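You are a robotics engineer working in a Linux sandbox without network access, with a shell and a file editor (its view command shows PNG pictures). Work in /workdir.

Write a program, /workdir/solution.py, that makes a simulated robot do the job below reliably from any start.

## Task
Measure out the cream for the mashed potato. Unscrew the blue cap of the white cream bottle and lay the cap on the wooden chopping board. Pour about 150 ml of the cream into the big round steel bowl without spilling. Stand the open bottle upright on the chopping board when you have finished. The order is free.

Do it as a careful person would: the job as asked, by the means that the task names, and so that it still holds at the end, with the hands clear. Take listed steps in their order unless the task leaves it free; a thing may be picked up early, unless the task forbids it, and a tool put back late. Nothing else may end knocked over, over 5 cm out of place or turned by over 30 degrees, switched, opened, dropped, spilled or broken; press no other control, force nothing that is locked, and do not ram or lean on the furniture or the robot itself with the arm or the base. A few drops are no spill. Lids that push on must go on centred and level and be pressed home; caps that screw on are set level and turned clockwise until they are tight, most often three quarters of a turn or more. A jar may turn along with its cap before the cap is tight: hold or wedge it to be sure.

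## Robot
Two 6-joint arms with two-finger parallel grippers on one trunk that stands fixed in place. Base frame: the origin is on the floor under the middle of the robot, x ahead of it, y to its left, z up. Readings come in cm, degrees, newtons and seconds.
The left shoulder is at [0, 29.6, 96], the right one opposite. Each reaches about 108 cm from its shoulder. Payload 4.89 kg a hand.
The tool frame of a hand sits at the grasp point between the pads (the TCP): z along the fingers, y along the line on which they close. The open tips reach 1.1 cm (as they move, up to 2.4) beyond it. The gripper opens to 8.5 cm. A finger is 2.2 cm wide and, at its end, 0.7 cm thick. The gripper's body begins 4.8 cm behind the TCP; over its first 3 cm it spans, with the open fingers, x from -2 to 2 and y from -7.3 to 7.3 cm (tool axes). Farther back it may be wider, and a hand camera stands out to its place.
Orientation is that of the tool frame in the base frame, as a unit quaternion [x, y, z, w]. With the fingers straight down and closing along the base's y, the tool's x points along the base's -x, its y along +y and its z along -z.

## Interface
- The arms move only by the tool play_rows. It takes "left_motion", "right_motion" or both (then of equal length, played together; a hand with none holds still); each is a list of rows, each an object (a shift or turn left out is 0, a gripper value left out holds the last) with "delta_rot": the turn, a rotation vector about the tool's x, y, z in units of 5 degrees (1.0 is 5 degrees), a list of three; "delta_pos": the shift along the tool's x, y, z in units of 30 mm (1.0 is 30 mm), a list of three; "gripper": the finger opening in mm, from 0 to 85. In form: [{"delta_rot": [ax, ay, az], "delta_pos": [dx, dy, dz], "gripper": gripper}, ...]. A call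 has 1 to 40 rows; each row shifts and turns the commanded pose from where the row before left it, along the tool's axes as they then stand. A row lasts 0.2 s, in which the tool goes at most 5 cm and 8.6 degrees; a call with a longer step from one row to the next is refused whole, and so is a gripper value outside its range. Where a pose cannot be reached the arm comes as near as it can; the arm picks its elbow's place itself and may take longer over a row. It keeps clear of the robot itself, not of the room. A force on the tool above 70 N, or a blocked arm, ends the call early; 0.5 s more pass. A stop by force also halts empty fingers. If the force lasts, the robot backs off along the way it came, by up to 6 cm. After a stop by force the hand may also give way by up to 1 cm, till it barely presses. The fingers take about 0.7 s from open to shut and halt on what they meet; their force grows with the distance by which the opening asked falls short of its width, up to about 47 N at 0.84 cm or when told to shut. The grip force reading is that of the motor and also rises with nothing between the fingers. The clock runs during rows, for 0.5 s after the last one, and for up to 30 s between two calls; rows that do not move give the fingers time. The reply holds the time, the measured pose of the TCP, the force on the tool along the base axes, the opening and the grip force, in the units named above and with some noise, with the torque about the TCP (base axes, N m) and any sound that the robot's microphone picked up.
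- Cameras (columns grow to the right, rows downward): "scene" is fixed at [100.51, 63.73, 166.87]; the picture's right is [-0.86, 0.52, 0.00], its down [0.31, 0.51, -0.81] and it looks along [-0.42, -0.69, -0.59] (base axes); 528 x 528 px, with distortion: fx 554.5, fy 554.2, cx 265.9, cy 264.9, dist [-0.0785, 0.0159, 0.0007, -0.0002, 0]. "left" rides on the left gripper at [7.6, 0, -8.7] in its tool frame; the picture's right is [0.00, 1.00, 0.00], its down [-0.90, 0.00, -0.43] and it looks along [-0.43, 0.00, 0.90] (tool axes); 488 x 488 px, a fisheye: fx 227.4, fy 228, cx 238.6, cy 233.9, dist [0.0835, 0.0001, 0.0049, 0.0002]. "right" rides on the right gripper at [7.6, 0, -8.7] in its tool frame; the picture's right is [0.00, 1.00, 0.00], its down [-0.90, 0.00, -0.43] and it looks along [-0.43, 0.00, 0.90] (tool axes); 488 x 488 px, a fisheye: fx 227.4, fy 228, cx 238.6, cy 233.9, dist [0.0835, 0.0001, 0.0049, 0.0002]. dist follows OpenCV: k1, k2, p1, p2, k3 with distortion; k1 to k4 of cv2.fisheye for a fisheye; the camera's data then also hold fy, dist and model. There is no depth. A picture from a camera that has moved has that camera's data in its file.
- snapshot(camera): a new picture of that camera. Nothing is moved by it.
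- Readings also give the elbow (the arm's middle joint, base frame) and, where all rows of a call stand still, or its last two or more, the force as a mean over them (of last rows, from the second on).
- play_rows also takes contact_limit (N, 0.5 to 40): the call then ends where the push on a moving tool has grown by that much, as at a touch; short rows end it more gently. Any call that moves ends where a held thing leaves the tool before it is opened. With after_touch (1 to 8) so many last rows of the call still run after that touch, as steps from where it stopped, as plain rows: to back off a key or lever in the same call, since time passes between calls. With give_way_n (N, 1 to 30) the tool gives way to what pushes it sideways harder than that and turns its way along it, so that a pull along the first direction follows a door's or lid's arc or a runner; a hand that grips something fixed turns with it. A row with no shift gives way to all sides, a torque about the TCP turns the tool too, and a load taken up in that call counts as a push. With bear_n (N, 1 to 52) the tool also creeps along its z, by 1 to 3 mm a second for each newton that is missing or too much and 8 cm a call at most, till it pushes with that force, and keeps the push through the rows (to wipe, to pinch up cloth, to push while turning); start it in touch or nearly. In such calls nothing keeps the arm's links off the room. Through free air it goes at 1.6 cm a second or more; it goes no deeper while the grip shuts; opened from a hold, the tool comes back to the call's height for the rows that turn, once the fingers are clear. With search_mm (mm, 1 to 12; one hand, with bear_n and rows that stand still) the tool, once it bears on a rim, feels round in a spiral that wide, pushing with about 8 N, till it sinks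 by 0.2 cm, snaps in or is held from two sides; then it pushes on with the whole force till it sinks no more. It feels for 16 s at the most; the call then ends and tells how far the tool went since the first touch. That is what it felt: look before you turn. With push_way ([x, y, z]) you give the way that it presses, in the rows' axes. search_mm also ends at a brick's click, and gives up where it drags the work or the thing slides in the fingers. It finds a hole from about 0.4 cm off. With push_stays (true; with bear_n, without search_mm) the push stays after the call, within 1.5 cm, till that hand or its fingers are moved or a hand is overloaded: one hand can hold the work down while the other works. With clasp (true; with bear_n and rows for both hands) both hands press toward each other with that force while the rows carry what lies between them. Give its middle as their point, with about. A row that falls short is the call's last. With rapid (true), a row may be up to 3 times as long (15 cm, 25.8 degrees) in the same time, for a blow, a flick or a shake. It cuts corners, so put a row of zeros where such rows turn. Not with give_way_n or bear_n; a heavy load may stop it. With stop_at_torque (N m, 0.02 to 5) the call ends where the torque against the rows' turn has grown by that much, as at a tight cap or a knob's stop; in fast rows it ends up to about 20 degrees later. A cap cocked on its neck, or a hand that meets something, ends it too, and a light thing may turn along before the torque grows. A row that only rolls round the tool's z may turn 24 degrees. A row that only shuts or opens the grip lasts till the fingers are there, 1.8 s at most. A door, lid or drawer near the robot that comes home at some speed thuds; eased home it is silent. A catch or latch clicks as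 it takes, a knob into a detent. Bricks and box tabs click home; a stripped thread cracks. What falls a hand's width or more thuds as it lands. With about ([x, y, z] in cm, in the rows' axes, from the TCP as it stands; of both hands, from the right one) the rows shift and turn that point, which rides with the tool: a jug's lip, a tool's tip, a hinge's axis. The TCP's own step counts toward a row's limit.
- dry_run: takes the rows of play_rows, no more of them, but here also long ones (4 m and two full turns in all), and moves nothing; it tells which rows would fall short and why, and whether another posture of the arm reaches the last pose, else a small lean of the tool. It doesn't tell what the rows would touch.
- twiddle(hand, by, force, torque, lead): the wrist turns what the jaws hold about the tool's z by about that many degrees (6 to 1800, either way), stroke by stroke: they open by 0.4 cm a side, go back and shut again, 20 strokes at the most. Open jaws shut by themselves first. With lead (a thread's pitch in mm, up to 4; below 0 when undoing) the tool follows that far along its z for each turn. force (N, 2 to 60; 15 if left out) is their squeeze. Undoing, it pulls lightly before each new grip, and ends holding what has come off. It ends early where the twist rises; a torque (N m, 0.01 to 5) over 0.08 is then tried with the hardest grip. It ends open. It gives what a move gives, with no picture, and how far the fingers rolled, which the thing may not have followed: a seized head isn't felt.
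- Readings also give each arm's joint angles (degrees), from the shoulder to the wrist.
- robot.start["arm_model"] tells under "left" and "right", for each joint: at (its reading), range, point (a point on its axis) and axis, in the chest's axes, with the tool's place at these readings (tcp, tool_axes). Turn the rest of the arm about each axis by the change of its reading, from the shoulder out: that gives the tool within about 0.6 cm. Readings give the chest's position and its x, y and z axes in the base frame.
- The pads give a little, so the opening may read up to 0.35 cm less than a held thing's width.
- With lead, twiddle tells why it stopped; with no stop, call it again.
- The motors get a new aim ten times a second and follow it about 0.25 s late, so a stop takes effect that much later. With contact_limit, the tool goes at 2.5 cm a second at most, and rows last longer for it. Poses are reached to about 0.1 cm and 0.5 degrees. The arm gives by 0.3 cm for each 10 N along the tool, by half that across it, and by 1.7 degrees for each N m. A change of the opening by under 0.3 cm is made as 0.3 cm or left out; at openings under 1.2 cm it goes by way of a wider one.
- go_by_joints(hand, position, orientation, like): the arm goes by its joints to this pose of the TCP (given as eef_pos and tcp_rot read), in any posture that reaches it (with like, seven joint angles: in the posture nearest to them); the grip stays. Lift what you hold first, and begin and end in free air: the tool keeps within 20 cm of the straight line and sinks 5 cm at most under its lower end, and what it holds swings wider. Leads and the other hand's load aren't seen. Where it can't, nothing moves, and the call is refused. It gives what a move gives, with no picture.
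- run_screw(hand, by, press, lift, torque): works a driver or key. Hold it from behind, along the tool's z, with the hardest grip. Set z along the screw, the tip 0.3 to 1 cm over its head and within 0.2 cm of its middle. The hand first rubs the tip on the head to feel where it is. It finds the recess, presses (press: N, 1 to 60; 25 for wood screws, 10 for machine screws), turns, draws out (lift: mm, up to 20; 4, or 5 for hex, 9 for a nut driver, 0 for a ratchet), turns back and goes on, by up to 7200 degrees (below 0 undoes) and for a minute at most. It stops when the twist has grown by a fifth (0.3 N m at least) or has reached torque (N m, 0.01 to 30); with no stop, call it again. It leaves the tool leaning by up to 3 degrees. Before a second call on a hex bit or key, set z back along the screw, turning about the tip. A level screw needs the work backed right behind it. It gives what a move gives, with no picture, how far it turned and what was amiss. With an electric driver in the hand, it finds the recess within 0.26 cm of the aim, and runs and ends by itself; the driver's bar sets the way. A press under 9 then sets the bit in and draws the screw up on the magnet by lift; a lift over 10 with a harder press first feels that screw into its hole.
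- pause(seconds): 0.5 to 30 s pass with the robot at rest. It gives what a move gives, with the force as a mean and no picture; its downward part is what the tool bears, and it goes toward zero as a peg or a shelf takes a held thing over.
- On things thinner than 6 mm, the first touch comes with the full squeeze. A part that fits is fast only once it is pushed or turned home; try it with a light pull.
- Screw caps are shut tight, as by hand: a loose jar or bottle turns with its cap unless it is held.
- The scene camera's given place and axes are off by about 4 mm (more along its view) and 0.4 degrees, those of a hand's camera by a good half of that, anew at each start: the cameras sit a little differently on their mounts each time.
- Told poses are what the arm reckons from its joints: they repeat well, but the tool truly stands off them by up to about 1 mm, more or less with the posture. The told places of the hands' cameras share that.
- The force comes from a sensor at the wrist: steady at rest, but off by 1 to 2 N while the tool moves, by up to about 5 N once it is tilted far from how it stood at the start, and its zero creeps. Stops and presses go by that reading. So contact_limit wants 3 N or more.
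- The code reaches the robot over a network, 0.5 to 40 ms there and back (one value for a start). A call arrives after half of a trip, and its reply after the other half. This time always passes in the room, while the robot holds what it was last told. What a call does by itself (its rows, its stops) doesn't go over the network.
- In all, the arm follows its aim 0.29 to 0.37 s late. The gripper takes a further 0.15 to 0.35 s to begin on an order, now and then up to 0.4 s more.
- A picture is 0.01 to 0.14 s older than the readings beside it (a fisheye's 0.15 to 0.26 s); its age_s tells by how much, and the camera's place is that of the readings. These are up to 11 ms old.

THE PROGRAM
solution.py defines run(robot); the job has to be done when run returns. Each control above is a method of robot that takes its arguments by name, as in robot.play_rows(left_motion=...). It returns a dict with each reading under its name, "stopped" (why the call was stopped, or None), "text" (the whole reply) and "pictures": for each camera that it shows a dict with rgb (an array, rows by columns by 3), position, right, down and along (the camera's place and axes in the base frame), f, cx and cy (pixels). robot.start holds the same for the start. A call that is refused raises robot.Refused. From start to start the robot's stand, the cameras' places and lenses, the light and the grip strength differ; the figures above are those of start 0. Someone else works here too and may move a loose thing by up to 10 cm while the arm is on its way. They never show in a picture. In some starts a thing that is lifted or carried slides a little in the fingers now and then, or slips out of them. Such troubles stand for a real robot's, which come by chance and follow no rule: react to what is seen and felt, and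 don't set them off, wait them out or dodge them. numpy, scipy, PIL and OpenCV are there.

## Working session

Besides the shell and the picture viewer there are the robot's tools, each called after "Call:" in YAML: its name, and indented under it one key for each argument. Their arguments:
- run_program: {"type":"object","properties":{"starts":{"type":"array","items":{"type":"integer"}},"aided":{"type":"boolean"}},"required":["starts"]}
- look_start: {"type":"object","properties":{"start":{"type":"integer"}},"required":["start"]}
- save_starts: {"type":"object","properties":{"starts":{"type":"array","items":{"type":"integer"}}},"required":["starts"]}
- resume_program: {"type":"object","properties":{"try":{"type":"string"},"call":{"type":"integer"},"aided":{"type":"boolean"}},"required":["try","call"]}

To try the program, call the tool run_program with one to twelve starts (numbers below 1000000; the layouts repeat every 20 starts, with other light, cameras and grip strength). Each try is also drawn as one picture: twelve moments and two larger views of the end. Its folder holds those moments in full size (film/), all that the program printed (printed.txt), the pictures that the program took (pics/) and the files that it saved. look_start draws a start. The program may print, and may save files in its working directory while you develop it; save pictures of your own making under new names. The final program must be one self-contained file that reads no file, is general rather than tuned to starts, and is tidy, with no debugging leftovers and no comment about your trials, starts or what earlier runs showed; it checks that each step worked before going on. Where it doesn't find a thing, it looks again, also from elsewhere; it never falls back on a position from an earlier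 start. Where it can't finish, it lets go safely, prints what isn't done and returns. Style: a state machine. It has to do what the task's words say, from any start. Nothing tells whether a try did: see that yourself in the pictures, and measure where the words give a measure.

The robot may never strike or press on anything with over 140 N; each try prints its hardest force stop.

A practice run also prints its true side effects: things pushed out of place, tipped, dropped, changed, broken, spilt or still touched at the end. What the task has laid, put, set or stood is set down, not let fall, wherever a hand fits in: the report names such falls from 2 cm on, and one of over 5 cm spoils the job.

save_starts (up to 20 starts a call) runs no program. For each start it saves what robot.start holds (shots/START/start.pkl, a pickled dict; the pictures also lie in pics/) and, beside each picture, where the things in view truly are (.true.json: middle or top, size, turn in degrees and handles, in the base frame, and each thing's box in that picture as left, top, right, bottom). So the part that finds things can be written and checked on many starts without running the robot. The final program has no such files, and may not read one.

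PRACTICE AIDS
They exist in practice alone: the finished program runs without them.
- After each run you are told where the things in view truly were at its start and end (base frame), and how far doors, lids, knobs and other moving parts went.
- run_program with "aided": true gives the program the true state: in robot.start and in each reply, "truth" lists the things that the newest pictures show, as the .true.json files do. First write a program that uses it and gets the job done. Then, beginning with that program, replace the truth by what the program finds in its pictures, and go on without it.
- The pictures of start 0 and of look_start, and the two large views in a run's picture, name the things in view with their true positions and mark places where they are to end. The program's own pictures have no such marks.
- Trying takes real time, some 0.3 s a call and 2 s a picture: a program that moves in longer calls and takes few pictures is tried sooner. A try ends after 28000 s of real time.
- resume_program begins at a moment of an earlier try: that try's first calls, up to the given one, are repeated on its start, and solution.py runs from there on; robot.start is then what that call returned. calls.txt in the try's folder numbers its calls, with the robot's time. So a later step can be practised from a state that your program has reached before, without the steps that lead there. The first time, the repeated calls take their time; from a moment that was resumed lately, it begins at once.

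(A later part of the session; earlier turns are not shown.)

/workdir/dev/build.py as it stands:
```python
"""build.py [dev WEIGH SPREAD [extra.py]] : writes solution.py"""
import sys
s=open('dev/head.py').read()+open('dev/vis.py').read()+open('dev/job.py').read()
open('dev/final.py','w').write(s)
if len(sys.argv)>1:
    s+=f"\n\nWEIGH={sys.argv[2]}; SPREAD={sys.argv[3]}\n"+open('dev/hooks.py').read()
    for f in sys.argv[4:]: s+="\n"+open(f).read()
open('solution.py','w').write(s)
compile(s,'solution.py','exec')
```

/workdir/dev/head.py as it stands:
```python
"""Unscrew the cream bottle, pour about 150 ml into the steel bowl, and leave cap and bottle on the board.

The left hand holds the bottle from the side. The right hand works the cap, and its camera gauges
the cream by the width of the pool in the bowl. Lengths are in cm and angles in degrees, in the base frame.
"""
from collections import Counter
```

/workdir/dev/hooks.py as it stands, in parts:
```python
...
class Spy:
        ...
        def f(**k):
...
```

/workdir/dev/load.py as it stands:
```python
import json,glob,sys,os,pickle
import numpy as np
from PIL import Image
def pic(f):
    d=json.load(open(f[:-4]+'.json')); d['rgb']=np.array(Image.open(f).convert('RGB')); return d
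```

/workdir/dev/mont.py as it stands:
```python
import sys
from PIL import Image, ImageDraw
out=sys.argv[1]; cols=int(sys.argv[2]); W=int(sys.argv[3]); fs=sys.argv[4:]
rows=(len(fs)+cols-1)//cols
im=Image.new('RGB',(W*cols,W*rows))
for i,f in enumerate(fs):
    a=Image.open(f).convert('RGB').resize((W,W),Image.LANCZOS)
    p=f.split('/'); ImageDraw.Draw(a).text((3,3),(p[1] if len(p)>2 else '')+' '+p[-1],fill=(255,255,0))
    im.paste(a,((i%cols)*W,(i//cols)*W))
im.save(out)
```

Call:
run_program:
  starts: [1,2,3,4,5,6,7,8,9,10,11,54]
  aided: true

```text
start 1: the program ran to its end; ended at 206 s after 162 calls; force stops 0; side effects: none; picture: runs/019_start1/film.png
truly, at the start (base frame, cm): cream bottle middle [60.8, -3.5, 98.7], turned 65.0 degrees; steel mixing bowl middle [63.0, 27.0, 95.9], turned 90.0 degrees; chopping board top [63.0, -29.8, 93.2], turned 90.0 degrees; cream cap middle [60.8, -3.5, 107.0], turned 65.0 degrees; salt mill head middle [68.5, -2.0, 102.2], turned to 0.0 degrees (shut 0.0, open 360.0); salt mill middle [68.5, -2.0, 94.9], turned 90.0 degrees; end-grain chopping board middle [63.0, -29.8, 91.6], turned 87.0 degrees; pepper mill head middle [75.8, -2.8, 102.2], turned to 0.0 degrees (shut 0.0, open 360.0)
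truly, at the end (base frame, cm): cream bottle middle [60.8, -25.2, 102.0], turned 51.0 degrees; steel mixing bowl middle [63.0, 27.0, 95.9], turned 90.0 degrees; chopping board top [63.0, -29.8, 93.2], turned 90.0 degrees; salt mill head middle [68.5, -2.0, 102.2], turned to 0.0 degrees (shut 0.0, open 360.0); salt mill middle [68.5, -2.0, 94.9], turned 90.0 degrees; pepper mill head middle [75.8, -2.8, 102.2], turned to 0.0 degrees (shut 0.0, open 360.0); cream cap middle [62.0, -37.0, 94.0], turned -48.0 degrees; end-grain chopping board middle [63.0, -29.8, 91.6], turned 88.0 degrees; pepper mill middle [75.8, -2.8, 94.9], turned 90.0 degrees; butter block middle [65.0, -58.2, 93.2]
truly, parts that move: salt mill head turns from 0 (shut) to 360 (open) degrees: 0 at the start, 0 to 0 on the way, 0 at the end; pepper mill head turns from 0 (shut) to 360 (open) degrees: 0 at the start, 0 to 0 on the way, 0 at the end
CASE 1
All done. The bowl holds about 149 ml.
survey take_b unscre lay_ca lift_b aim aim pour measur top_up measur stand_ check_ check_ | t 205.7 target 150.0 tilt 78.0 weights []

start 2: the program ran to its end; ended at 201 s after 160 calls; force stops 0; side effects: none; picture: runs/019_start2/film.png
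truly, at the start (base frame, cm): cream bottle middle [70.8, -3.5, 98.7], turned 65.0 degrees; steel mixing bowl middle [73.0, 27.0, 95.9], turned 90.0 degrees; chopping board top [73.0, -29.8, 93.2], turned 90.0 degrees; cream cap middle [70.8, -3.5, 107.0], turned 65.0 degrees; salt mill head middle [78.5, -2.0, 102.2], turned to 0.0 degrees (shut 0.0, open 360.0)
truly, at the end (base frame, cm): cream bottle middle [70.8, -25.0, 102.0], turned 55.0 degrees; steel mixing bowl middle [73.0, 27.0, 95.9], turned 90.0 degrees; chopping board top [73.0, -29.8, 93.2], turned 90.0 degrees; salt mill head middle [78.5, -2.0, 102.2], turned to 0.0 degrees (shut 0.0, open 360.0); cream cap middle [72.6, -37.0, 94.0], turned -48.0 degrees; end-grain chopping board middle [73.0, -29.8, 91.6], turned 88.0 degrees; salt mill middle [78.5, -2.0, 94.9], turned 90.0 degrees; pepper mill head middle [85.8, -2.8, 102.2], turned to 0.0 degrees (shut 0.0, open 360.0)
truly, parts that move: salt mill head turns from 0 (shut) to 360 (open) degrees: 0 at the start, 0 to 0 on the way, 0 at the end; pepper mill head turns from 0 (shut) to 360 (open) degrees: 0 at the start, 0 to 0 on the way, 0 at the end
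CASE 2
All done. The bowl holds about 152 ml.
survey take_b unscre lay_ca lift_b aim aim pour measur top_up measur stand_ check_ check_ | t 200.8 target 150.0 tilt 78.2 weights []

start 3: the program ran to its end; ended at 215 s after 172 calls; force stops 0; side effects: none; picture: runs/019_start3/film.png
truly, at the start (base frame, cm): cream bottle middle [65.8, -3.5, 98.7], turned 65.0 degrees; steel mixing bowl middle [68.0, 27.0, 95.9], turned 90.0 degrees; chopping board top [68.0, -29.8, 93.2], turned 90.0 degrees; cream cap middle [65.8, -3.5, 107.0], turned 65.0 degrees
truly, at the end (base frame, cm): cream bottle middle [66.7, -25.2, 102.0], turned 54.0 degrees; steel mixing bowl middle [68.0, 27.0, 95.9], turned 90.0 degrees; chopping board top [68.0, -29.8, 93.2], turned 90.0 degrees; salt mill head middle [73.5, -2.0, 102.2], turned to 0.0 degrees (shut 0.0, open 360.0); cream cap middle [67.5, -36.7, 94.0], turned -46.0 degrees; salt mill middle [73.5, -2.0, 94.9], turned 90.0 degrees; end-grain chopping board middle [68.0, -29.8, 91.6], turned 88.0 degrees; pepper mill head middle [80.8, -2.8, 102.2], turned to 0.0 degrees (shut 0.0, open 360.0); pepper mill middle [80.8, -2.8, 94.9], turned 90.0 degrees
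truly, parts that move: salt mill head turns from 0 (shut) to 360 (open) degrees: 0 at the start, 0 to 0 on the way, 0 at the end; pepper mill head turns from 0 (shut) to 360 (open) degrees: 0 at the start, 0 to 0 on the way, 0 at the end
CASE 3
All done. The bowl holds about 147 ml.
survey take_b unscre lay_ca lift_b aim aim pour measur top_up measur top_up measur stand_ check_ check_ | t 215.0 target 150.0 tilt 76.5 weights []

start 4: the program ran to its end; ended at 197 s after 162 calls; force stops 0; side effects: none; picture: runs/019_start4/film.png
truly, at the start (base frame, cm): cream bottle middle [65.8, -8.5, 98.7], turned 65.0 degrees; steel mixing bowl middle [68.0, 22.0, 95.9], turned 90.0 degrees; chopping board top [68.0, -34.8, 93.2], turned 90.0 degrees; cream cap middle [65.8, -8.5, 107.0], turned 65.0 degrees
truly, at the end (base frame, cm): cream bottle middle [66.0, -30.3, 102.0], turned 51.0 degrees; steel mixing bowl middle [68.0, 22.0, 95.9], turned 90.0 degrees; chopping board top [68.0, -34.8, 93.2], turned 90.0 degrees; salt mill head middle [73.5, -7.0, 102.2], turned to 0.0 degrees (shut 0.0, open 360.0); cream cap middle [67.4, -42.0, 94.0], turned -48.0 degrees; salt mill middle [73.5, -7.0, 94.9], turned 90.0 degrees; end-grain chopping board middle [68.0, -34.8, 91.6], turned 88.0 degrees; pepper mill head middle [80.8, -7.8, 102.2], turned to 0.0 degrees (shut 0.0, open 360.0); pepper mill middle [80.8, -7.8, 94.9], turned 90.0 degrees
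truly, parts that move: salt mill head turns from 0 (shut) to 360 (open) degrees: 0 at the start, 0 to 0 on the way, 0 at the end; pepper mill head turns from 0 (shut) to 360 (open) degrees: 0 at the start, 0 to 0 on the way, 0 at the end
CASE 4
All done. The bowl holds about 147 ml.
survey take_b unscre lay_ca lift_b aim aim pour measur top_up measur stand_ check_ check_ | t 197.4 target 150.0 tilt 77.3 weights []

start 5: the program ran to its end; ended at 212 s after 173 calls; force stops 0; side effects: none; picture: runs/019_start5/film.png
truly, at the start (base frame, cm): cream bottle middle [60.8, -3.5, 98.7], turned 65.0 degrees; steel mixing bowl middle [63.0, 27.0, 95.9], turned 90.0 degrees; chopping board top [63.0, -29.8, 93.2], turned 90.0 degrees; cream cap middle [60.8, -3.5, 107.0], turned 65.0 degrees; salt mill head middle [68.5, -2.0, 102.2], turned to 0.0 degrees (shut 0.0, open 360.0); salt mill middle [68.5, -2.0, 94.9], turned 90.0 degrees
truly, at the end (base frame, cm): cream bottle middle [62.8, -25.5, 102.0], turned 52.0 degrees; steel mixing bowl middle [63.0, 27.0, 95.9], turned 90.0 degrees; chopping board top [63.0, -29.8, 93.2], turned 90.0 degrees; salt mill head middle [68.5, -2.0, 102.2], turned to 0.0 degrees (shut 0.0, open 360.0); salt mill middle [68.5, -2.0, 94.9], turned 90.0 degrees; pepper mill head middle [75.8, -2.8, 102.2], turned to 0.0 degrees (shut 0.0, open 360.0); cream cap middle [63.3, -36.4, 94.0], turned -64.0 degrees; end-grain chopping board middle [63.0, -29.8, 91.6], turned 88.0 degrees; pepper mill middle [75.8, -2.8, 94.9], turned 90.0 degrees; butter block middle [65.0, -58.2, 93.2]
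truly, parts that move: salt mill head turns from 0 (shut) to 360 (open) degrees: 0 at the start, 0 to 0 on the way, 0 at the end; pepper mill head turns from 0 (shut) to 360 (open) degrees: 0 at the start, 0 to 0 on the way, 0 at the end
CASE 5
All done. The bowl holds about 150 ml.
survey take_b unscre lay_ca lift_b aim aim pour measur top_up measur top_up measur stand_ check_ check_ | t 212.2 target 150.0 tilt 75.8 weights []

start 6: the program ran to its end; ended at 203 s after 164 calls; force stops 0; side effects: none; picture: runs/019_start6/film.png
truly, at the start (base frame, cm): cream bottle middle [70.8, -3.5, 98.7], turned 65.0 degrees; steel mixing bowl middle [73.0, 27.0, 95.9], turned 90.0 degrees; chopping board top [73.0, -29.8, 93.2], turned 90.0 degrees; cream cap middle [70.8, -3.5, 107.0], turned 65.0 degrees
truly, at the end (base frame, cm): cream bottle middle [70.8, -25.3, 102.0], turned 55.0 degrees; steel mixing bowl middle [73.0, 27.0, 95.9], turned 90.0 degrees; chopping board top [73.0, -29.8, 93.2], turned 90.0 degrees; salt mill head middle [78.5, -2.0, 102.2], turned to 0.0 degrees (shut 0.0, open 360.0); cream cap middle [72.5, -37.4, 94.0], turned -46.0 degrees; end-grain chopping board middle [73.0, -29.8, 91.6], turned 88.0 degrees; salt mill middle [78.5, -2.0, 94.9], turned 90.0 degrees; pepper mill head middle [85.8, -2.8, 102.2], turned to 0.0 degrees (shut 0.0, open 360.0)
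truly, parts that move: salt mill head turns from 0 (shut) to 360 (open) degrees: 0 at the start, 0 to 0 on the way, 0 at the end; pepper mill head turns from 0 (shut) to 360 (open) degrees: 0 at the start, 0 to 0 on the way, 0 at the end
CASE 6
All done. The bowl holds about 148 ml.
survey take_b unscre lay_ca lift_b aim aim pour measur top_up measur stand_ check_ check_ | t 202.5 target 150.0 tilt 80.7 weights []

start 7: the program ran to its end; ended at 193 s after 163 calls; force stops 0; side effects: none; picture: runs/019_start7/film.png
truly, at the start (base frame, cm): cream bottle middle [65.8, -3.5, 98.7], turned 65.0 degrees; steel mixing bowl middle [68.0, 27.0, 95.9], turned 90.0 degrees; chopping board top [68.0, -29.8, 93.2], turned 90.0 degrees; cream cap middle [65.8, -3.5, 107.0], turned 65.0 degrees
truly, at the end (base frame, cm): cream bottle middle [65.9, -25.7, 102.0], turned 54.0 degrees; steel mixing bowl middle [68.0, 27.0, 95.9], turned 90.0 degrees; chopping board top [68.0, -29.8, 93.2], turned 90.0 degrees; salt mill head middle [73.5, -2.0, 102.2], turned to 0.0 degrees (shut 0.0, open 360.0); cream cap middle [67.0, -37.1, 94.0], turned -50.0 degrees; salt mill middle [73.5, -2.0, 94.9], turned 90.0 degrees; end-grain chopping board middle [68.0, -29.8, 91.6], turned 87.0 degrees; pepper mill head middle [80.8, -2.8, 102.2], turned to 0.0 degrees (shut 0.0, open 360.0); pepper mill middle [80.8, -2.8, 94.9], turned 90.0 degrees
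truly, parts that move: salt mill head turns from 0 (shut) to 360 (open) degrees: 0 at the start, 0 to 0 on the way, 0 at the end; pepper mill head turns from 0 (shut) to 360 (open) degrees: 0 at the start, 0 to 0 on the way, 0 at the end
CASE 7
All done. The bowl holds about 149 ml.
survey take_b unscre lay_ca lift_b aim aim pour measur stand_ check_ check_ | t 193.2 target 150.0 tilt 79.8 weights []

start 8: the program ran to its end; ended at 203 s after 163 calls; force stops 0; side effects: none; picture: runs/019_start8/film.png
truly, at the start (base frame, cm): cream bottle middle [65.8, -8.5, 98.7], turned 65.0 degrees; steel mixing bowl middle [68.0, 22.0, 95.9], turned 90.0 degrees; chopping board top [68.0, -34.8, 93.2], turned 90.0 degrees; cream cap middle [65.8, -8.5, 107.0], turned 65.0 degrees; end-grain chopping board middle [68.0, -34.8, 91.6], turned 87.0 degrees; salt mill head middle [73.5, -7.0, 102.2], turned to 0.0 degrees (shut 0.0, open 360.0); salt mill middle [73.5, -7.0, 94.9], turned 90.0 degrees
truly, at the end (base frame, cm): cream bottle middle [65.5, -30.6, 102.0], turned 51.0 degrees; steel mixing bowl middle [68.0, 22.0, 95.9], turned 90.0 degrees; chopping board top [68.0, -34.8, 93.2], turned 90.0 degrees; salt mill head middle [73.5, -7.0, 102.2], turned to 0.0 degrees (shut 0.0, open 360.0); cream cap middle [66.8, -42.8, 94.0], turned -64.0 degrees; end-grain chopping board middle [68.0, -34.8, 91.6], turned 87.0 degrees; salt mill middle [73.5, -7.0, 94.9], turned 90.0 degrees; pepper mill head middle [80.8, -7.8, 102.2], turned to 0.0 degrees (shut 0.0, open 360.0); pepper mill middle [80.8, -7.8, 94.9], turned 90.0 degrees
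truly, parts that move: salt mill head turns from 0 (shut) to 360 (open) degrees: 0 at the start, 0 to 0 on the way, 0 at the end; pepper mill head turns from 0 (shut) to 360 (open) degrees: 0 at the start, 0 to 0 on the way, 0 at the end
CASE 8
All done. The bowl holds about 147 ml.
survey take_b unscre lay_ca lift_b aim aim pour measur top_up measur stand_ check_ check_ | t 203.4 target 150.0 tilt 79.6 weights []

start 9: the program ran to its end; ended at 204 s after 166 calls; force stops 0; side effects: none; picture: runs/019_start9/film.png
truly, at the start (base frame, cm): cream bottle middle [60.8, -3.5, 98.7], turned 65.0 degrees; steel mixing bowl middle [63.0, 27.0, 95.9], turned 90.0 degrees; chopping board top [63.0, -29.8, 93.2], turned 90.0 degrees; cream cap middle [60.8, -3.5, 107.0], turned 65.0 degrees; end-grain chopping board middle [63.0, -29.8, 91.6], turned 87.0 degrees; salt mill head middle [68.5, -2.0, 102.2], turned to 0.0 degrees (shut 0.0, open 360.0)
truly, at the end (base frame, cm): cream bottle middle [63.0, -23.7, 102.0], turned 53.0 degrees; steel mixing bowl middle [63.0, 27.0, 95.9], turned 90.0 degrees; chopping board top [63.0, -29.8, 93.2], turned 90.0 degrees; salt mill head middle [68.5, -2.0, 102.2], turned to 0.0 degrees (shut 0.0, open 360.0); salt mill middle [68.5, -2.0, 94.9], turned 90.0 degrees; pepper mill head middle [75.8, -2.8, 102.2], turned to 0.0 degrees (shut 0.0, open 360.0); cream cap middle [62.3, -36.8, 94.0], turned -41.0 degrees; end-grain chopping board middle [63.0, -29.8, 91.6], turned 88.0 degrees; pepper mill middle [75.8, -2.8, 94.9], turned 90.0 degrees; butter block middle [65.0, -58.2, 93.2]
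truly, parts that move: salt mill head turns from 0 (shut) to 360 (open) degrees: 0 at the start, 0 to 0 on the way, 0 at the end; pepper mill head turns from 0 (shut) to 360 (open) degrees: 0 at the start, 0 to 0 on the way, 0 at the end
CASE 9
All done. The bowl holds about 150 ml.
survey take_b unscre lay_ca lift_b aim aim pour measur top_up measur stand_ check_ check_ | t 203.6 target 150.0 tilt 81.0 weights []

start 10: the program ran to its end; ended at 206 s after 174 calls; force stops 0; side effects: none; picture: runs/019_start10/film.png
truly, at the start (base frame, cm): cream bottle middle [70.8, -3.5, 98.7], turned 65.0 degrees; steel mixing bowl middle [73.0, 27.0, 95.9], turned 90.0 degrees; chopping board top [73.0, -29.8, 93.2], turned 90.0 degrees; cream cap middle [70.8, -3.5, 107.0], turned 65.0 degrees; salt mill head middle [78.5, -2.0, 102.2], turned to 0.0 degrees (shut 0.0, open 360.0)
truly, at the end (base frame, cm): cream bottle middle [73.1, -25.0, 102.0], turned 57.0 degrees; steel mixing bowl middle [73.0, 27.0, 95.9], turned 90.0 degrees; chopping board top [73.0, -29.8, 93.2], turned 90.0 degrees; salt mill head middle [78.5, -2.0, 102.2], turned to 0.0 degrees (shut 0.0, open 360.0); cream cap middle [72.0, -37.4, 94.0], turned -33.0 degrees; end-grain chopping board middle [73.0, -29.8, 91.6], turned 87.0 degrees; salt mill middle [78.5, -2.0, 94.9], turned 90.0 degrees; pepper mill head middle [85.8, -2.8, 102.2], turned to 0.0 degrees (shut 0.0, open 360.0)
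truly, parts that move: salt mill head turns from 0 (shut) to 360 (open) degrees: 0 at the start, 0 to 0 on the way, 0 at the end; pepper mill head turns from 0 (shut) to 360 (open) degrees: 0 at the start, 0 to 0 on the way, 0 at the end
CASE 10
All done. The bowl holds about 152 ml.
survey take_b unscre lay_ca lift_b aim aim pour measur top_up measur top_up measur stand_ check_ check_ | t 206.4 target 150.0 tilt 75.4 weights []

start 11: the program ran to its end; ended at 212 s after 175 calls; force stops 0; side effects: none; picture: runs/019_start11/film.png
truly, at the start (base frame, cm): cream bottle middle [65.8, -3.5, 98.7], turned 65.0 degrees; steel mixing bowl middle [68.0, 27.0, 95.9], turned 90.0 degrees; chopping board top [68.0, -29.8, 93.2], turned 90.0 degrees; cream cap middle [65.8, -3.5, 107.0], turned 65.0 degrees; salt mill head middle [73.5, -2.0, 102.2], turned to 0.0 degrees (shut 0.0, open 360.0)
truly, at the end (base frame, cm): cream bottle middle [66.4, -24.5, 102.0], turned 54.0 degrees; steel mixing bowl middle [68.0, 27.0, 95.9], turned 90.0 degrees; chopping board top [68.0, -29.8, 93.2], turned 90.0 degrees; salt mill head middle [73.5, -2.0, 102.2], turned to 0.0 degrees (shut 0.0, open 360.0); cream cap middle [67.5, -36.5, 94.0], turned -46.0 degrees; salt mill middle [73.5, -2.0, 94.9], turned 90.0 degrees; end-grain chopping board middle [68.0, -29.8, 91.6], turned 88.0 degrees; pepper mill head middle [80.8, -2.8, 102.2], turned to 0.0 degrees (shut 0.0, open 360.0); pepper mill middle [80.8, -2.8, 94.9], turned 90.0 degrees
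truly, parts that move: salt mill head turns from 0 (shut) to 360 (open) degrees: 0 at the start, 0 to 0 on the way, 0 at the end; pepper mill head turns from 0 (shut) to 360 (open) degrees: 0 at the start, 0 to 0 on the way, 0 at the end
CASE 11
All done. The bowl holds about 149 ml.
survey take_b unscre lay_ca lift_b aim aim pour measur top_up measur stand_ check_ check_ | t 211.9 target 150.0 tilt 79.2 weights []

start 54: the program ran to its end; ended at 193 s after 161 calls; force stops 0; side effects: none; picture: runs/019_start54/film.png
truly, at the start (base frame, cm): cream bottle middle [70.8, -3.5, 98.7], turned 65.0 degrees; steel mixing bowl middle [73.0, 27.0, 95.9], turned 90.0 degrees; chopping board top [73.0, -29.8, 93.2], turned 90.0 degrees; cream cap middle [70.8, -3.5, 107.0], turned 65.0 degrees
truly, at the end (base frame, cm): cream bottle middle [70.8, -23.4, 102.0], turned 55.0 degrees; steel mixing bowl middle [73.0, 27.0, 95.9], turned 90.0 degrees; chopping board top [73.0, -29.8, 93.2], turned 90.0 degrees; salt mill head middle [78.5, -2.0, 102.2], turned to 0.0 degrees (shut 0.0, open 360.0); cream cap middle [72.3, -35.4, 94.0], turned -46.0 degrees; end-grain chopping board middle [73.0, -29.8, 91.6], turned 88.0 degrees; salt mill middle [78.5, -2.0, 94.9], turned 90.0 degrees; pepper mill head middle [85.8, -2.8, 102.2], turned to 0.0 degrees (shut 0.0, open 360.0)
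truly, parts that move: salt mill head turns from 0 (shut) to 360 (open) degrees: 0 at the start, 0 to 0 on the way, 0 at the end; pepper mill head turns from 0 (shut) to 360 (open) degrees: 0 at the start, 0 to 0 on the way, 0 at the end
CASE 0
All done. The bowl holds about 151 ml.
survey take_b unscre lay_ca lift_b aim pour measur top_up measur top_up measur stand_ check_ check_ | t 193.3 target 150.0 tilt 77.7 weights []
```

```bash
cd /workdir; sed 1d dev/faults2.py; grep -l "load has slipped" runs/*/printed.txt | while read f; do echo $f $(grep -h "slipped" $f | tr '\n' ' '); done; cat runs/017_start19/trace.txt | grep -n -B6 -A8 "left the tool" | cut -c1-220 | head -70
```

```text
_Base = DevJob
class DevJob(_Base):
    def __init__(s, robot):
        _Base.__init__(s, robot)
        p = np.array(robot.start['left_eef_pos']); s.case = min(KEYS, key=lambda k: np.linalg.norm(p - KEYS[k])); s.done = False
        print('CASE', s.case)
    def aim(s):
        s.poured = True; s.millilitres = 150
        return s.plan
    def set_cap_down(s):
        a = s.arms
        if not s.done:
            s.done = True; tcp, axes = a.pose('right')
            if s.case == 9: a.go('right', [(tcp + [7, -9, 0], down_axes(120)), (at_height(tcp + [22, -14, 0], 104), down_axes(60)), (at_height(tcp + [22, -14, 0], 95), down_axes(60))], within=8)
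            if s.case == 3: a.go('right', [(tcp + [3, 10, 0], down_axes(90)), (at_height(tcp + [3, 10, 0], 99), down_axes(90))], within=8)
            if s.case == 2: a.go('right', [(tcp + [3, -18, 0], down_axes(90)), (at_height(tcp + [3, -18, 0], 98), down_axes(0)), (at_height(tcp + [3, -56, 0], 110), down_axes(0)), (at_height(tcp + [-4, -66, 0], 94), down_axes(0))], within=8)
            if s.case == 4: a.go('right', [(tcp + [-6, -6.5, 2], down_axes(90))], within=8)
            if s.case == 7: a.go('right', [(tcp + [0, 6.5, 0], axes)], within=8)
            if s.case == 6: a.go('right', [(tcp + [4, -4, 0], axes)], within=8)
            a.call('play_rows', right_motion=[{'gripper': 75}]); a.call('play_rows', right_motion=[{'gripper': 0}])
            a.go('right', [(a.pose('right')[0] + UP, a.pose('right')[1])])
        return _Base.set_cap_down(s)
runs/013_start1/printed.txt The left hand's load has slipped.
runs/013_start2/printed.txt The left hand's load has slipped.
runs/013_start3/printed.txt The left hand's load has slipped.
runs/013_start39/printed.txt The right hand's load has slipped.
runs/013_start4/printed.txt The left hand's load has slipped.
runs/013_start7/printed.txt The left hand's load has slipped. The left hand's load has slipped. The left hand's load has slipped. The left hand's load has slipped. The left hand's load has slipped. The left hand's load has slipped.
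runs/013_start9/printed.txt The right hand's load has slipped.
runs/014_start2/printed.txt The left hand's load has slipped.
runs/014_start3/printed.txt The left hand's load has slipped.
runs/014_start4/printed.txt The left hand's load has slipped. The left hand's load has slipped.
runs/014_start7/printed.txt The left hand's load has slipped. The left hand's load has slipped.
runs/017_start19/printed.txt The right hand's load has slipped. The left hand's load has slipped.
81-  48 45.8 play_rows right [65.89, -3.67, 107.65] w 8.53 0.1 F [-0.4, 0.0, -0.4] 
82-  49 70.5 twiddle right [65.95, -3.66, 108.45] w 6.29 44.3 F [-0.2, 0.2, -0.5] it has come off its thread and is still held
83-      TRUE cream cap [ 65.8  -3.7 107. ] -> [ 65.9  -3.6 107.8] tilt 0
84-  50 72.4 play_rows right [65.94, -3.67, 110.9] w 6.29 44.3 F [-0.4, -0.4, -0.9] 
85-      TRUE cream cap [ 65.9  -3.6 107.8] -> [ 65.9  -3.6 110.2] tilt 0
86-STATE lay_cap 50 72.4 13:59:00
87:  51 77.7 play_rows right [67.43, -37.17, 97.33] w 5.17 0.1 F [-0.2, 0.2, -0.5] stopped in row 23 (right hand): the held thing left the tool; the commanded pose is now the measured one
88-      TRUE cream cap [ 65.9  -3.6 110.2] -> [ 67.4 -37.1  94. ] tilt 0
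89-  52 78.7 pause 0.5
90-  53 80.7 play_rows right [67.43, -37.16, 97.32] w 8.47 0.0 F [-0.3, 0.3, -0.6] 
91-STATE lift_bottle 53 80.7 13:59:25
92-  54 82.8 play_rows right [67.46, -37.18, 118.28] w 8.47 0.0 F [-0.4, 0.0, -0.5] 
93-  55 86.1 play_rows right [58.05, -33.99, 130.04] w 8.47 0.0 F [-0.2, -0.4, -0.3] 
94-  56 86.1 snapshot left
95-    > cap_share 0.0 (0.00s)
96-  57 87.2 play_rows left [65.67, -3.64, 100.28] w 6.8 43.2 F [2.1, -1.5, -0.4] 
97-      TRUE cream bottle [65.9 -3.7 98.7] -> [ 65.8  -3.7 101.2] tilt 0
98-  58 88.2 pause 0.5
99-  59 88.2 snapshot left
100-    > fit_bottle (array([65.47, -3.61, 92.57]), 0.8236004306934176) (0.05s)
101:  60 90.2 play_rows left [64.02, -3.13, 108.79] w 4.15 2.4 F [2.1, -1.5, 2.8] stopped in row 7 (left hand): the held thing left the tool; the commanded pose is now the measured one
102-      TRUE cream bottle [ 65.8  -3.7 101.2] -> [65.8 -3.6 98.7] tilt 0
103-  61 91.2 pause 0.5
104-STATE recover_bottle 61 91.2 14:00:03
105-  62 92.9 play_rows left [64.01, -3.12, 108.8] w 8.47 0.1 F [2.0, -1.5, 3.0] 
106-  63 95.0 play_rows left [51.63, 0.75, 112.28] w 8.47 0.0 F [2.1, -1.9, 2.7] 
107-STATE take_bottle 63 95.0 14:00:10
108-  64 95.0 snapshot right
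109-  65 95.0 snapshot scene
```

```bash
cd /workdir && python dev/build.py && cp solution.py dev/v4.py && python -m pyflakes solution.py 2>&1 | head; awk 'length>120' solution.py | wc -l; grep -n "open(\|pickle\|truth\|start [0-9]" solution.py
```

```text
python3.13: No module named pyflakes
0
```

Call:
run_program:
  starts: [66,67,68,69,70,71,72,73,74,75,76,77]

```text
start 66: the program ran to its end; ended at 197 s after 162 calls; force stops 0; side effects: none; picture: runs/020_start66/film.png
truly, at the start (base frame, cm): cream bottle middle [70.8, -3.5, 98.7], turned 65.0 degrees; steel mixing bowl middle [73.0, 27.0, 95.9], turned 90.0 degrees; chopping board top [73.0, -29.8, 93.2], turned 90.0 degrees; cream cap middle [70.8, -3.5, 107.0], turned 65.0 degrees
truly, at the end (base frame, cm): cream bottle middle [72.3, -24.7, 102.0], turned 57.0 degrees; steel mixing bowl middle [73.0, 27.0, 95.9], turned 90.0 degrees; chopping board top [73.0, -29.8, 93.2], turned 90.0 degrees; salt mill head middle [78.5, -2.0, 102.2], turned to 0.0 degrees (shut 0.0, open 360.0); cream cap middle [72.7, -37.1, 94.0], turned -32.0 degrees; end-grain chopping board middle [73.0, -29.8, 91.6], turned 88.0 degrees; salt mill middle [78.5, -2.0, 94.9], turned 90.0 degrees; pepper mill head middle [85.8, -2.8, 102.2], turned to 0.0 degrees (shut 0.0, open 360.0)
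truly, parts that move: salt mill head turns from 0 (shut) to 360 (open) degrees: 0 at the start, 0 to 0 on the way, 0 at the end; pepper mill head turns from 0 (shut) to 360 (open) degrees: 0 at the start, 0 to 0 on the way, 0 at the end
All done. The bowl holds about 147 ml.

start 67: the program ran to its end; ended at 198 s after 161 calls; force stops 0; side effects: none; picture: runs/020_start67/film.png
truly, at the start (base frame, cm): cream bottle middle [65.8, -3.5, 98.7], turned 65.0 degrees; steel mixing bowl middle [68.0, 27.0, 95.9], turned 90.0 degrees; chopping board top [68.0, -29.8, 93.2], turned 90.0 degrees; cream cap middle [65.8, -3.5, 107.0], turned 65.0 degrees
truly, at the end (base frame, cm): cream bottle middle [66.3, -25.1, 102.0], turned 54.0 degrees; steel mixing bowl middle [68.0, 27.0, 95.9], turned 90.0 degrees; chopping board top [68.0, -29.8, 93.2], turned 90.0 degrees; salt mill head middle [73.5, -2.0, 102.2], turned to 0.0 degrees (shut 0.0, open 360.0); cream cap middle [67.3, -37.1, 94.0], turned -46.0 degrees; salt mill middle [73.5, -2.0, 94.9], turned 90.0 degrees; end-grain chopping board middle [68.0, -29.8, 91.6], turned 88.0 degrees; pepper mill head middle [80.8, -2.8, 102.2], turned to 0.0 degrees (shut 0.0, open 360.0); pepper mill middle [80.8, -2.8, 94.9], turned 90.0 degrees
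truly, parts that move: salt mill head turns from 0 (shut) to 360 (open) degrees: 0 at the start, 0 to 0 on the way, 0 at the end; pepper mill head turns from 0 (shut) to 360 (open) degrees: 0 at the start, 0 to 0 on the way, 0 at the end
All done. The bowl holds about 149 ml.

start 68: the program ran to its end; ended at 195 s after 164 calls; force stops 0; side effects: none; picture: runs/020_start68/film.png
truly, at the start (base frame, cm): cream bottle middle [65.8, -8.5, 98.7], turned 65.0 degrees; steel mixing bowl middle [68.0, 22.0, 95.9], turned 90.0 degrees; chopping board top [68.0, -34.8, 93.2], turned 90.0 degrees; cream cap middle [65.8, -8.5, 107.0], turned 65.0 degrees
truly, at the end (base frame, cm): cream bottle middle [66.6, -29.9, 102.0], turned 53.0 degrees; steel mixing bowl middle [68.0, 22.0, 95.9], turned 90.0 degrees; chopping board top [68.0, -34.8, 93.2], turned 90.0 degrees; salt mill head middle [73.5, -7.0, 102.2], turned to 0.0 degrees (shut 0.0, open 360.0); cream cap middle [67.9, -42.0, 94.0], turned -47.0 degrees; salt mill middle [73.5, -7.0, 94.9], turned 90.0 degrees; end-grain chopping board middle [68.0, -34.8, 91.6], turned 88.0 degrees; pepper mill head middle [80.8, -7.8, 102.2], turned to 0.0 degrees (shut 0.0, open 360.0); pepper mill middle [80.8, -7.8, 94.9], turned 90.0 degrees
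truly, parts that move: salt mill head turns from 0 (shut) to 360 (open) degrees: 0 at the start, 0 to 0 on the way, 0 at the end; pepper mill head turns from 0 (shut) to 360 (open) degrees: 0 at the start, 0 to 0 on the way, 0 at the end
All done. The bowl holds about 150 ml.

start 69: the program ran to its end; ended at 182 s after 155 calls; force stops 0; side effects: none; picture: runs/020_start69/film.png
truly, at the start (base frame, cm): cream bottle middle [60.8, -3.5, 98.7], turned 65.0 degrees; steel mixing bowl middle [63.0, 27.0, 95.9], turned 90.0 degrees; chopping board top [63.0, -29.8, 93.2], turned 90.0 degrees; cream cap middle [60.8, -3.5, 107.0], turned 65.0 degrees
truly, at the end (base frame, cm): cream bottle middle [62.1, -25.6, 102.0], turned 51.0 degrees; steel mixing bowl middle [63.0, 27.0, 95.9], turned 90.0 degrees; chopping board top [63.0, -29.8, 93.2], turned 90.0 degrees; salt mill head middle [68.5, -2.0, 102.2], turned to 0.0 degrees (shut 0.0, open 360.0); salt mill middle [68.5, -2.0, 94.9], turned 90.0 degrees; pepper mill head middle [75.8, -2.8, 102.2], turned to 0.0 degrees (shut 0.0, open 360.0); cream cap middle [62.7, -36.6, 94.0], turned -47.0 degrees; end-grain chopping board middle [63.0, -29.8, 91.6], turned 88.0 degrees; pepper mill middle [75.8, -2.8, 94.9], turned 90.0 degrees; butter block middle [65.0, -58.2, 93.2]
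truly, parts that move: salt mill head turns from 0 (shut) to 360 (open) degrees: 0 at the start, 0 to 0 on the way, 0 at the end; pepper mill head turns from 0 (shut) to 360 (open) degrees: 0 at the start, 0 to 0 on the way, 0 at the end
All done. The bowl holds about 151 ml.

start 70: the program ran to its end; ended at 182 s after 154 calls; force stops 0; side effects: none; picture: runs/020_start70/film.png
truly, at the start (base frame, cm): cream bottle middle [70.8, -3.5, 98.7], turned 65.0 degrees; steel mixing bowl middle [73.0, 27.0, 95.9], turned 90.0 degrees; chopping board top [73.0, -29.8, 93.2], turned 90.0 degrees; cream cap middle [70.8, -3.5, 107.0], turned 65.0 degrees; end-grain chopping board middle [73.0, -29.8, 91.6], turned 88.0 degrees; salt mill head middle [78.5, -2.0, 102.2], turned to 0.0 degrees (shut 0.0, open 360.0)
truly, at the end (base frame, cm): cream bottle middle [71.6, -24.8, 102.0], turned 55.0 degrees; steel mixing bowl middle [73.0, 27.0, 95.9], turned 90.0 degrees; chopping board top [73.0, -29.8, 93.2], turned 90.0 degrees; salt mill head middle [78.5, -2.0, 102.2], turned to 0.0 degrees (shut 0.0, open 360.0); cream cap middle [73.1, -36.9, 94.0], turned -46.0 degrees; end-grain chopping board middle [73.0, -29.8, 91.6], turned 88.0 degrees; salt mill middle [78.5, -2.0, 94.9], turned 90.0 degrees; pepper mill head middle [85.8, -2.8, 102.2], turned to 0.0 degrees (shut 0.0, open 360.0)
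truly, parts that move: salt mill head turns from 0 (shut) to 360 (open) degrees: 0 at the start, 0 to 0 on the way, 0 at the end; pepper mill head turns from 0 (shut) to 360 (open) degrees: 0 at the start, 0 to 0 on the way, 0 at the end
All done. The bowl holds about 147 ml.

start 71: the program ran to its end; ended at 198 s after 161 calls; force stops 0; side effects: none; picture: runs/020_start71/film.png
truly, at the start (base frame, cm): cream bottle middle [65.8, -3.5, 98.7], turned 65.0 degrees; steel mixing bowl middle [68.0, 27.0, 95.9], turned 90.0 degrees; chopping board top [68.0, -29.8, 93.2], turned 90.0 degrees; cream cap middle [65.8, -3.5, 107.0], turned 65.0 degrees
truly, at the end (base frame, cm): cream bottle middle [67.3, -25.2, 102.0], turned 54.0 degrees; steel mixing bowl middle [68.0, 27.0, 95.9], turned 90.0 degrees; chopping board top [68.0, -29.8, 93.2], turned 90.0 degrees; salt mill head middle [73.5, -2.0, 102.2], turned to 0.0 degrees (shut 0.0, open 360.0); cream cap middle [68.2, -37.1, 94.0], turned -46.0 degrees; salt mill middle [73.5, -2.0, 94.9], turned 90.0 degrees; end-grain chopping board middle [68.0, -29.8, 91.6], turned 88.0 degrees; pepper mill head middle [80.8, -2.8, 102.2], turned to 0.0 degrees (shut 0.0, open 360.0); pepper mill middle [80.8, -2.8, 94.9], turned 90.0 degrees
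truly, parts that move: salt mill head turns from 0 (shut) to 360 (open) degrees: 0 at the start, 0 to 0 on the way, 0 at the end; pepper mill head turns from 0 (shut) to 360 (open) degrees: 0 at the start, 0 to 0 on the way, 0 at the end
All done. The bowl holds about 149 ml.

start 72: the program ran to its end; ended at 192 s after 161 calls; force stops 0; side effects: none; picture: runs/020_start72/film.png
truly, at the start (base frame, cm): cream bottle middle [65.8, -8.5, 98.7], turned 65.0 degrees; steel mixing bowl middle [68.0, 22.0, 95.9], turned 90.0 degrees; chopping board top [68.0, -34.8, 93.2], turned 90.0 degrees; cream cap middle [65.8, -8.5, 107.0], turned 65.0 degrees; salt mill head middle [73.5, -7.0, 102.2], turned to 0.0 degrees (shut 0.0, open 360.0); end-grain chopping board middle [68.0, -34.8, 91.6], turned 88.0 degrees
truly, at the end (base frame, cm): cream bottle middle [66.8, -30.6, 102.0], turned 53.0 degrees; steel mixing bowl middle [68.0, 22.0, 95.9], turned 90.0 degrees; chopping board top [68.0, -34.8, 93.2], turned 90.0 degrees; salt mill head middle [73.5, -7.0, 102.2], turned to 0.0 degrees (shut 0.0, open 360.0); cream cap middle [68.3, -42.5, 94.0], turned -47.0 degrees; end-grain chopping board middle [68.0, -34.8, 91.6], turned 88.0 degrees; salt mill middle [73.5, -7.0, 94.9], turned 90.0 degrees; pepper mill head middle [80.8, -7.8, 102.2], turned to 0.0 degrees (shut 0.0, open 360.0); pepper mill middle [80.8, -7.8, 94.9], turned 90.0 degrees
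truly, parts that move: salt mill head turns from 0 (shut) to 360 (open) degrees: 0 at the start, 0 to 0 on the way, 0 at the end; pepper mill head turns from 0 (shut) to 360 (open) degrees: 0 at the start, 0 to 0 on the way, 0 at the end
All done. The bowl holds about 150 ml.

start 73: the program ran to its end; ended at 197 s after 167 calls; force stops 0; side effects: none; picture: runs/020_start73/film.png
truly, at the start (base frame, cm): cream bottle middle [60.8, -3.5, 98.7], turned 65.0 degrees; steel mixing bowl middle [63.0, 27.0, 95.9], turned 90.0 degrees; chopping board top [63.0, -29.8, 93.2], turned 90.0 degrees; cream cap middle [60.8, -3.5, 107.0], turned 65.0 degrees; salt mill head middle [68.5, -2.0, 102.2], turned to 0.0 degrees (shut 0.0, open 360.0); end-grain chopping board middle [63.0, -29.8, 91.6], turned 87.0 degrees
truly, at the end (base frame, cm): cream bottle middle [61.3, -25.5, 102.0], turned 51.0 degrees; steel mixing bowl middle [63.0, 27.0, 95.9], turned 90.0 degrees; chopping board top [63.0, -29.8, 93.2], turned 90.0 degrees; salt mill head middle [68.5, -2.0, 102.2], turned to 0.0 degrees (shut 0.0, open 360.0); salt mill middle [68.5, -2.0, 94.9], turned 90.0 degrees; pepper mill head middle [75.8, -2.8, 102.2], turned to 0.0 degrees (shut 0.0, open 360.0); cream cap middle [62.4, -37.6, 94.0], turned -47.0 degrees; end-grain chopping board middle [63.0, -29.8, 91.6], turned 88.0 degrees; pepper mill middle [75.8, -2.8, 94.9], turned 90.0 degrees; butter block middle [65.0, -58.2, 93.2]
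truly, parts that move: salt mill head turns from 0 (shut) to 360 (open) degrees: 0 at the start, 0 to 0 on the way, 0 at the end; pepper mill head turns from 0 (shut) to 360 (open) degrees: 0 at the start, 0 to 0 on the way, 0 at the end
All done. The bowl holds about 150 ml.

start 74: the program ran to its end; ended at 208 s after 181 calls; force stops 0; side effects: none; picture: runs/020_start74/film.png
truly, at the start (base frame, cm): cream bottle middle [70.8, -3.5, 98.7], turned 65.0 degrees; steel mixing bowl middle [73.0, 27.0, 95.9], turned 90.0 degrees; chopping board top [73.0, -29.8, 93.2], turned 90.0 degrees; cream cap middle [70.8, -3.5, 107.0], turned 65.0 degrees; end-grain chopping board middle [73.0, -29.8, 91.6], turned 87.0 degrees
truly, at the end (base frame, cm): cream bottle middle [71.6, -26.0, 102.0], turned 56.0 degrees; steel mixing bowl middle [73.0, 27.0, 95.9], turned 90.0 degrees; chopping board top [73.0, -29.8, 93.2], turned 90.0 degrees; salt mill head middle [78.5, -2.0, 102.2], turned to 0.0 degrees (shut 0.0, open 360.0); cream cap middle [72.6, -36.2, 94.0], turned -56.0 degrees; end-grain chopping board middle [73.0, -29.8, 91.6], turned 88.0 degrees; salt mill middle [78.5, -2.0, 94.9], turned 90.0 degrees; pepper mill head middle [85.8, -2.8, 102.2], turned to 0.0 degrees (shut 0.0, open 360.0)
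truly, parts that move: salt mill head turns from 0 (shut) to 360 (open) degrees: 0 at the start, 0 to 0 on the way, 0 at the end; pepper mill head turns from 0 (shut) to 360 (open) degrees: 0 at the start, 0 to 0 on the way, 0 at the end
The left hand's load has slipped.
All done. The bowl holds about 148 ml.

start 75: the program ran to its end; ended at 176 s after 149 calls; force stops 0; side effects: none; picture: runs/020_start75/film.png
truly, at the start (base frame, cm): cream bottle middle [65.8, -3.5, 98.7], turned 65.0 degrees; steel mixing bowl middle [68.0, 27.0, 95.9], turned 90.0 degrees; chopping board top [68.0, -29.8, 93.2], turned 90.0 degrees; cream cap middle [65.8, -3.5, 107.0], turned 65.0 degrees; salt mill head middle [73.5, -2.0, 102.2], turned to 0.0 degrees (shut 0.0, open 360.0); salt mill middle [73.5, -2.0, 94.9], turned 90.0 degrees
truly, at the end (base frame, cm): cream bottle middle [65.1, -19.5, 102.0], turned 57.0 degrees; steel mixing bowl middle [68.0, 27.0, 95.9], turned 90.0 degrees; chopping board top [68.0, -29.8, 93.2], turned 90.0 degrees; salt mill head middle [73.5, -2.0, 102.2], turned to 0.0 degrees (shut 0.0, open 360.0); cream cap middle [68.3, -33.1, 94.0], turned -25.0 degrees; salt mill middle [73.5, -2.0, 94.9], turned 90.0 degrees; end-grain chopping board middle [68.0, -29.8, 91.6], turned 88.0 degrees; pepper mill head middle [80.8, -2.8, 102.2], turned to 0.0 degrees (shut 0.0, open 360.0); pepper mill middle [80.8, -2.8, 94.9], turned 90.0 degrees
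truly, parts that move: salt mill head turns from 0 (shut) to 360 (open) degrees: 0 at the start, 0 to 0 on the way, 0 at the end; pepper mill head turns from 0 (shut) to 360 (open) degrees: 0 at the start, 0 to 0 on the way, 0 at the end
The right hand's load has slipped.
All done. The bowl holds about 149 ml.

start 76: the program ran to its end; ended at 187 s after 156 calls; force stops 0; side effects: none; picture: runs/020_start76/film.png
truly, at the start (base frame, cm): cream bottle middle [70.8, -3.5, 98.7], turned 65.0 degrees; steel mixing bowl middle [73.0, 27.0, 95.9], turned 90.0 degrees; chopping board top [73.0, -29.8, 93.2], turned 90.0 degrees; cream cap middle [70.8, -3.5, 107.0], turned 65.0 degrees
truly, at the end (base frame, cm): cream bottle middle [72.1, -25.1, 102.0], turned 56.0 degrees; steel mixing bowl middle [73.0, 27.0, 95.9], turned 90.0 degrees; chopping board top [73.0, -29.8, 93.2], turned 90.0 degrees; salt mill head middle [78.5, -2.0, 102.2], turned to 0.0 degrees (shut 0.0, open 360.0); cream cap middle [73.4, -37.0, 94.0], turned -46.0 degrees; salt mill middle [78.5, -2.0, 94.9], turned 90.0 degrees; end-grain chopping board middle [73.0, -29.8, 91.6], turned 88.0 degrees; pepper mill head middle [85.8, -2.8, 102.2], turned to 0.0 degrees (shut 0.0, open 360.0)
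truly, parts that move: salt mill head turns from 0 (shut) to 360 (open) degrees: 0 at the start, 0 to 0 on the way, 0 at the end; pepper mill head turns from 0 (shut) to 360 (open) degrees: 0 at the start, 0 to 0 on the way, 0 at the end
All done. The bowl holds about 148 ml.

start 77: the program ran to its end; ended at 198 s after 174 calls; force stops 0; side effects: none; picture: runs/020_start77/film.png
truly, at the start (base frame, cm): cream bottle middle [65.8, -3.5, 98.7], turned 65.0 degrees; steel mixing bowl middle [68.0, 27.0, 95.9], turned 90.0 degrees; chopping board top [68.0, -29.8, 93.2], turned 90.0 degrees; cream cap middle [65.8, -3.5, 107.0], turned 65.0 degrees; salt mill head middle [73.5, -2.0, 102.2], turned to 0.0 degrees (shut 0.0, open 360.0); salt mill middle [73.5, -2.0, 94.9], turned 90.0 degrees; pepper mill head middle [80.8, -2.8, 102.2], turned to 0.0 degrees (shut 0.0, open 360.0)
truly, at the end (base frame, cm): cream bottle middle [66.5, -25.5, 102.0], turned 55.0 degrees; steel mixing bowl middle [68.0, 27.0, 95.9], turned 90.0 degrees; chopping board top [68.0, -29.8, 93.2], turned 90.0 degrees; salt mill head middle [73.5, -2.0, 102.2], turned to 0.0 degrees (shut 0.0, open 360.0); cream cap middle [67.8, -37.9, 94.0], turned -64.0 degrees; salt mill middle [73.5, -2.0, 94.9], turned 90.0 degrees; pepper mill head middle [80.8, -2.8, 102.2], turned to 0.0 degrees (shut 0.0, open 360.0); end-grain chopping board middle [68.0, -29.8, 91.6], turned 88.0 degrees; pepper mill middle [80.8, -2.8, 94.9], turned 90.0 degrees
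truly, parts that move: salt mill head turns from 0 (shut) to 360 (open) degrees: 0 at the start, 0 to 0 on the way, 0 at the end; pepper mill head turns from 0 (shut) to 360 (open) degrees: 0 at the start, 0 to 0 on the way, 0 at the end
All done. The bowl holds about 147 ml.
```

```bash
cd /workdir; ls runs/020_start66/film; fs=""; for d in runs/020_start*; do fs="$fs $(ls $d/pics/*scene.png | tail -1)"; done; python dev/mont.py view/a.png 4 400 $fs
cat > /tmp/t.py <<'E'
import sys,glob; sys.path.insert(0,'dev')
from load import *
out=[]
for d in sorted(glob.glob(sys.argv[1])):
    fs=[f for f in sorted(glob.glob(d+'/pics/*right.png')) if pic(f)['position'][2]<126 and pic(f)['position'][1]>-5 and int(f.split('/')[-1][:3])>80]
    out.append(fs[-1])
print(' '.join(out))
E
python dev/mont.py view/b.png 6 270 $(python /tmp/t.py 'runs/020_*')
```

```text
00_0s.png
01_9s.png
02_20s.png
03_31s.png
04_47s.png
05_85s.png
06_96s.png
07_115s.png
08_137s.png
09_165s.png
10_186s.png
11_197s.png
```

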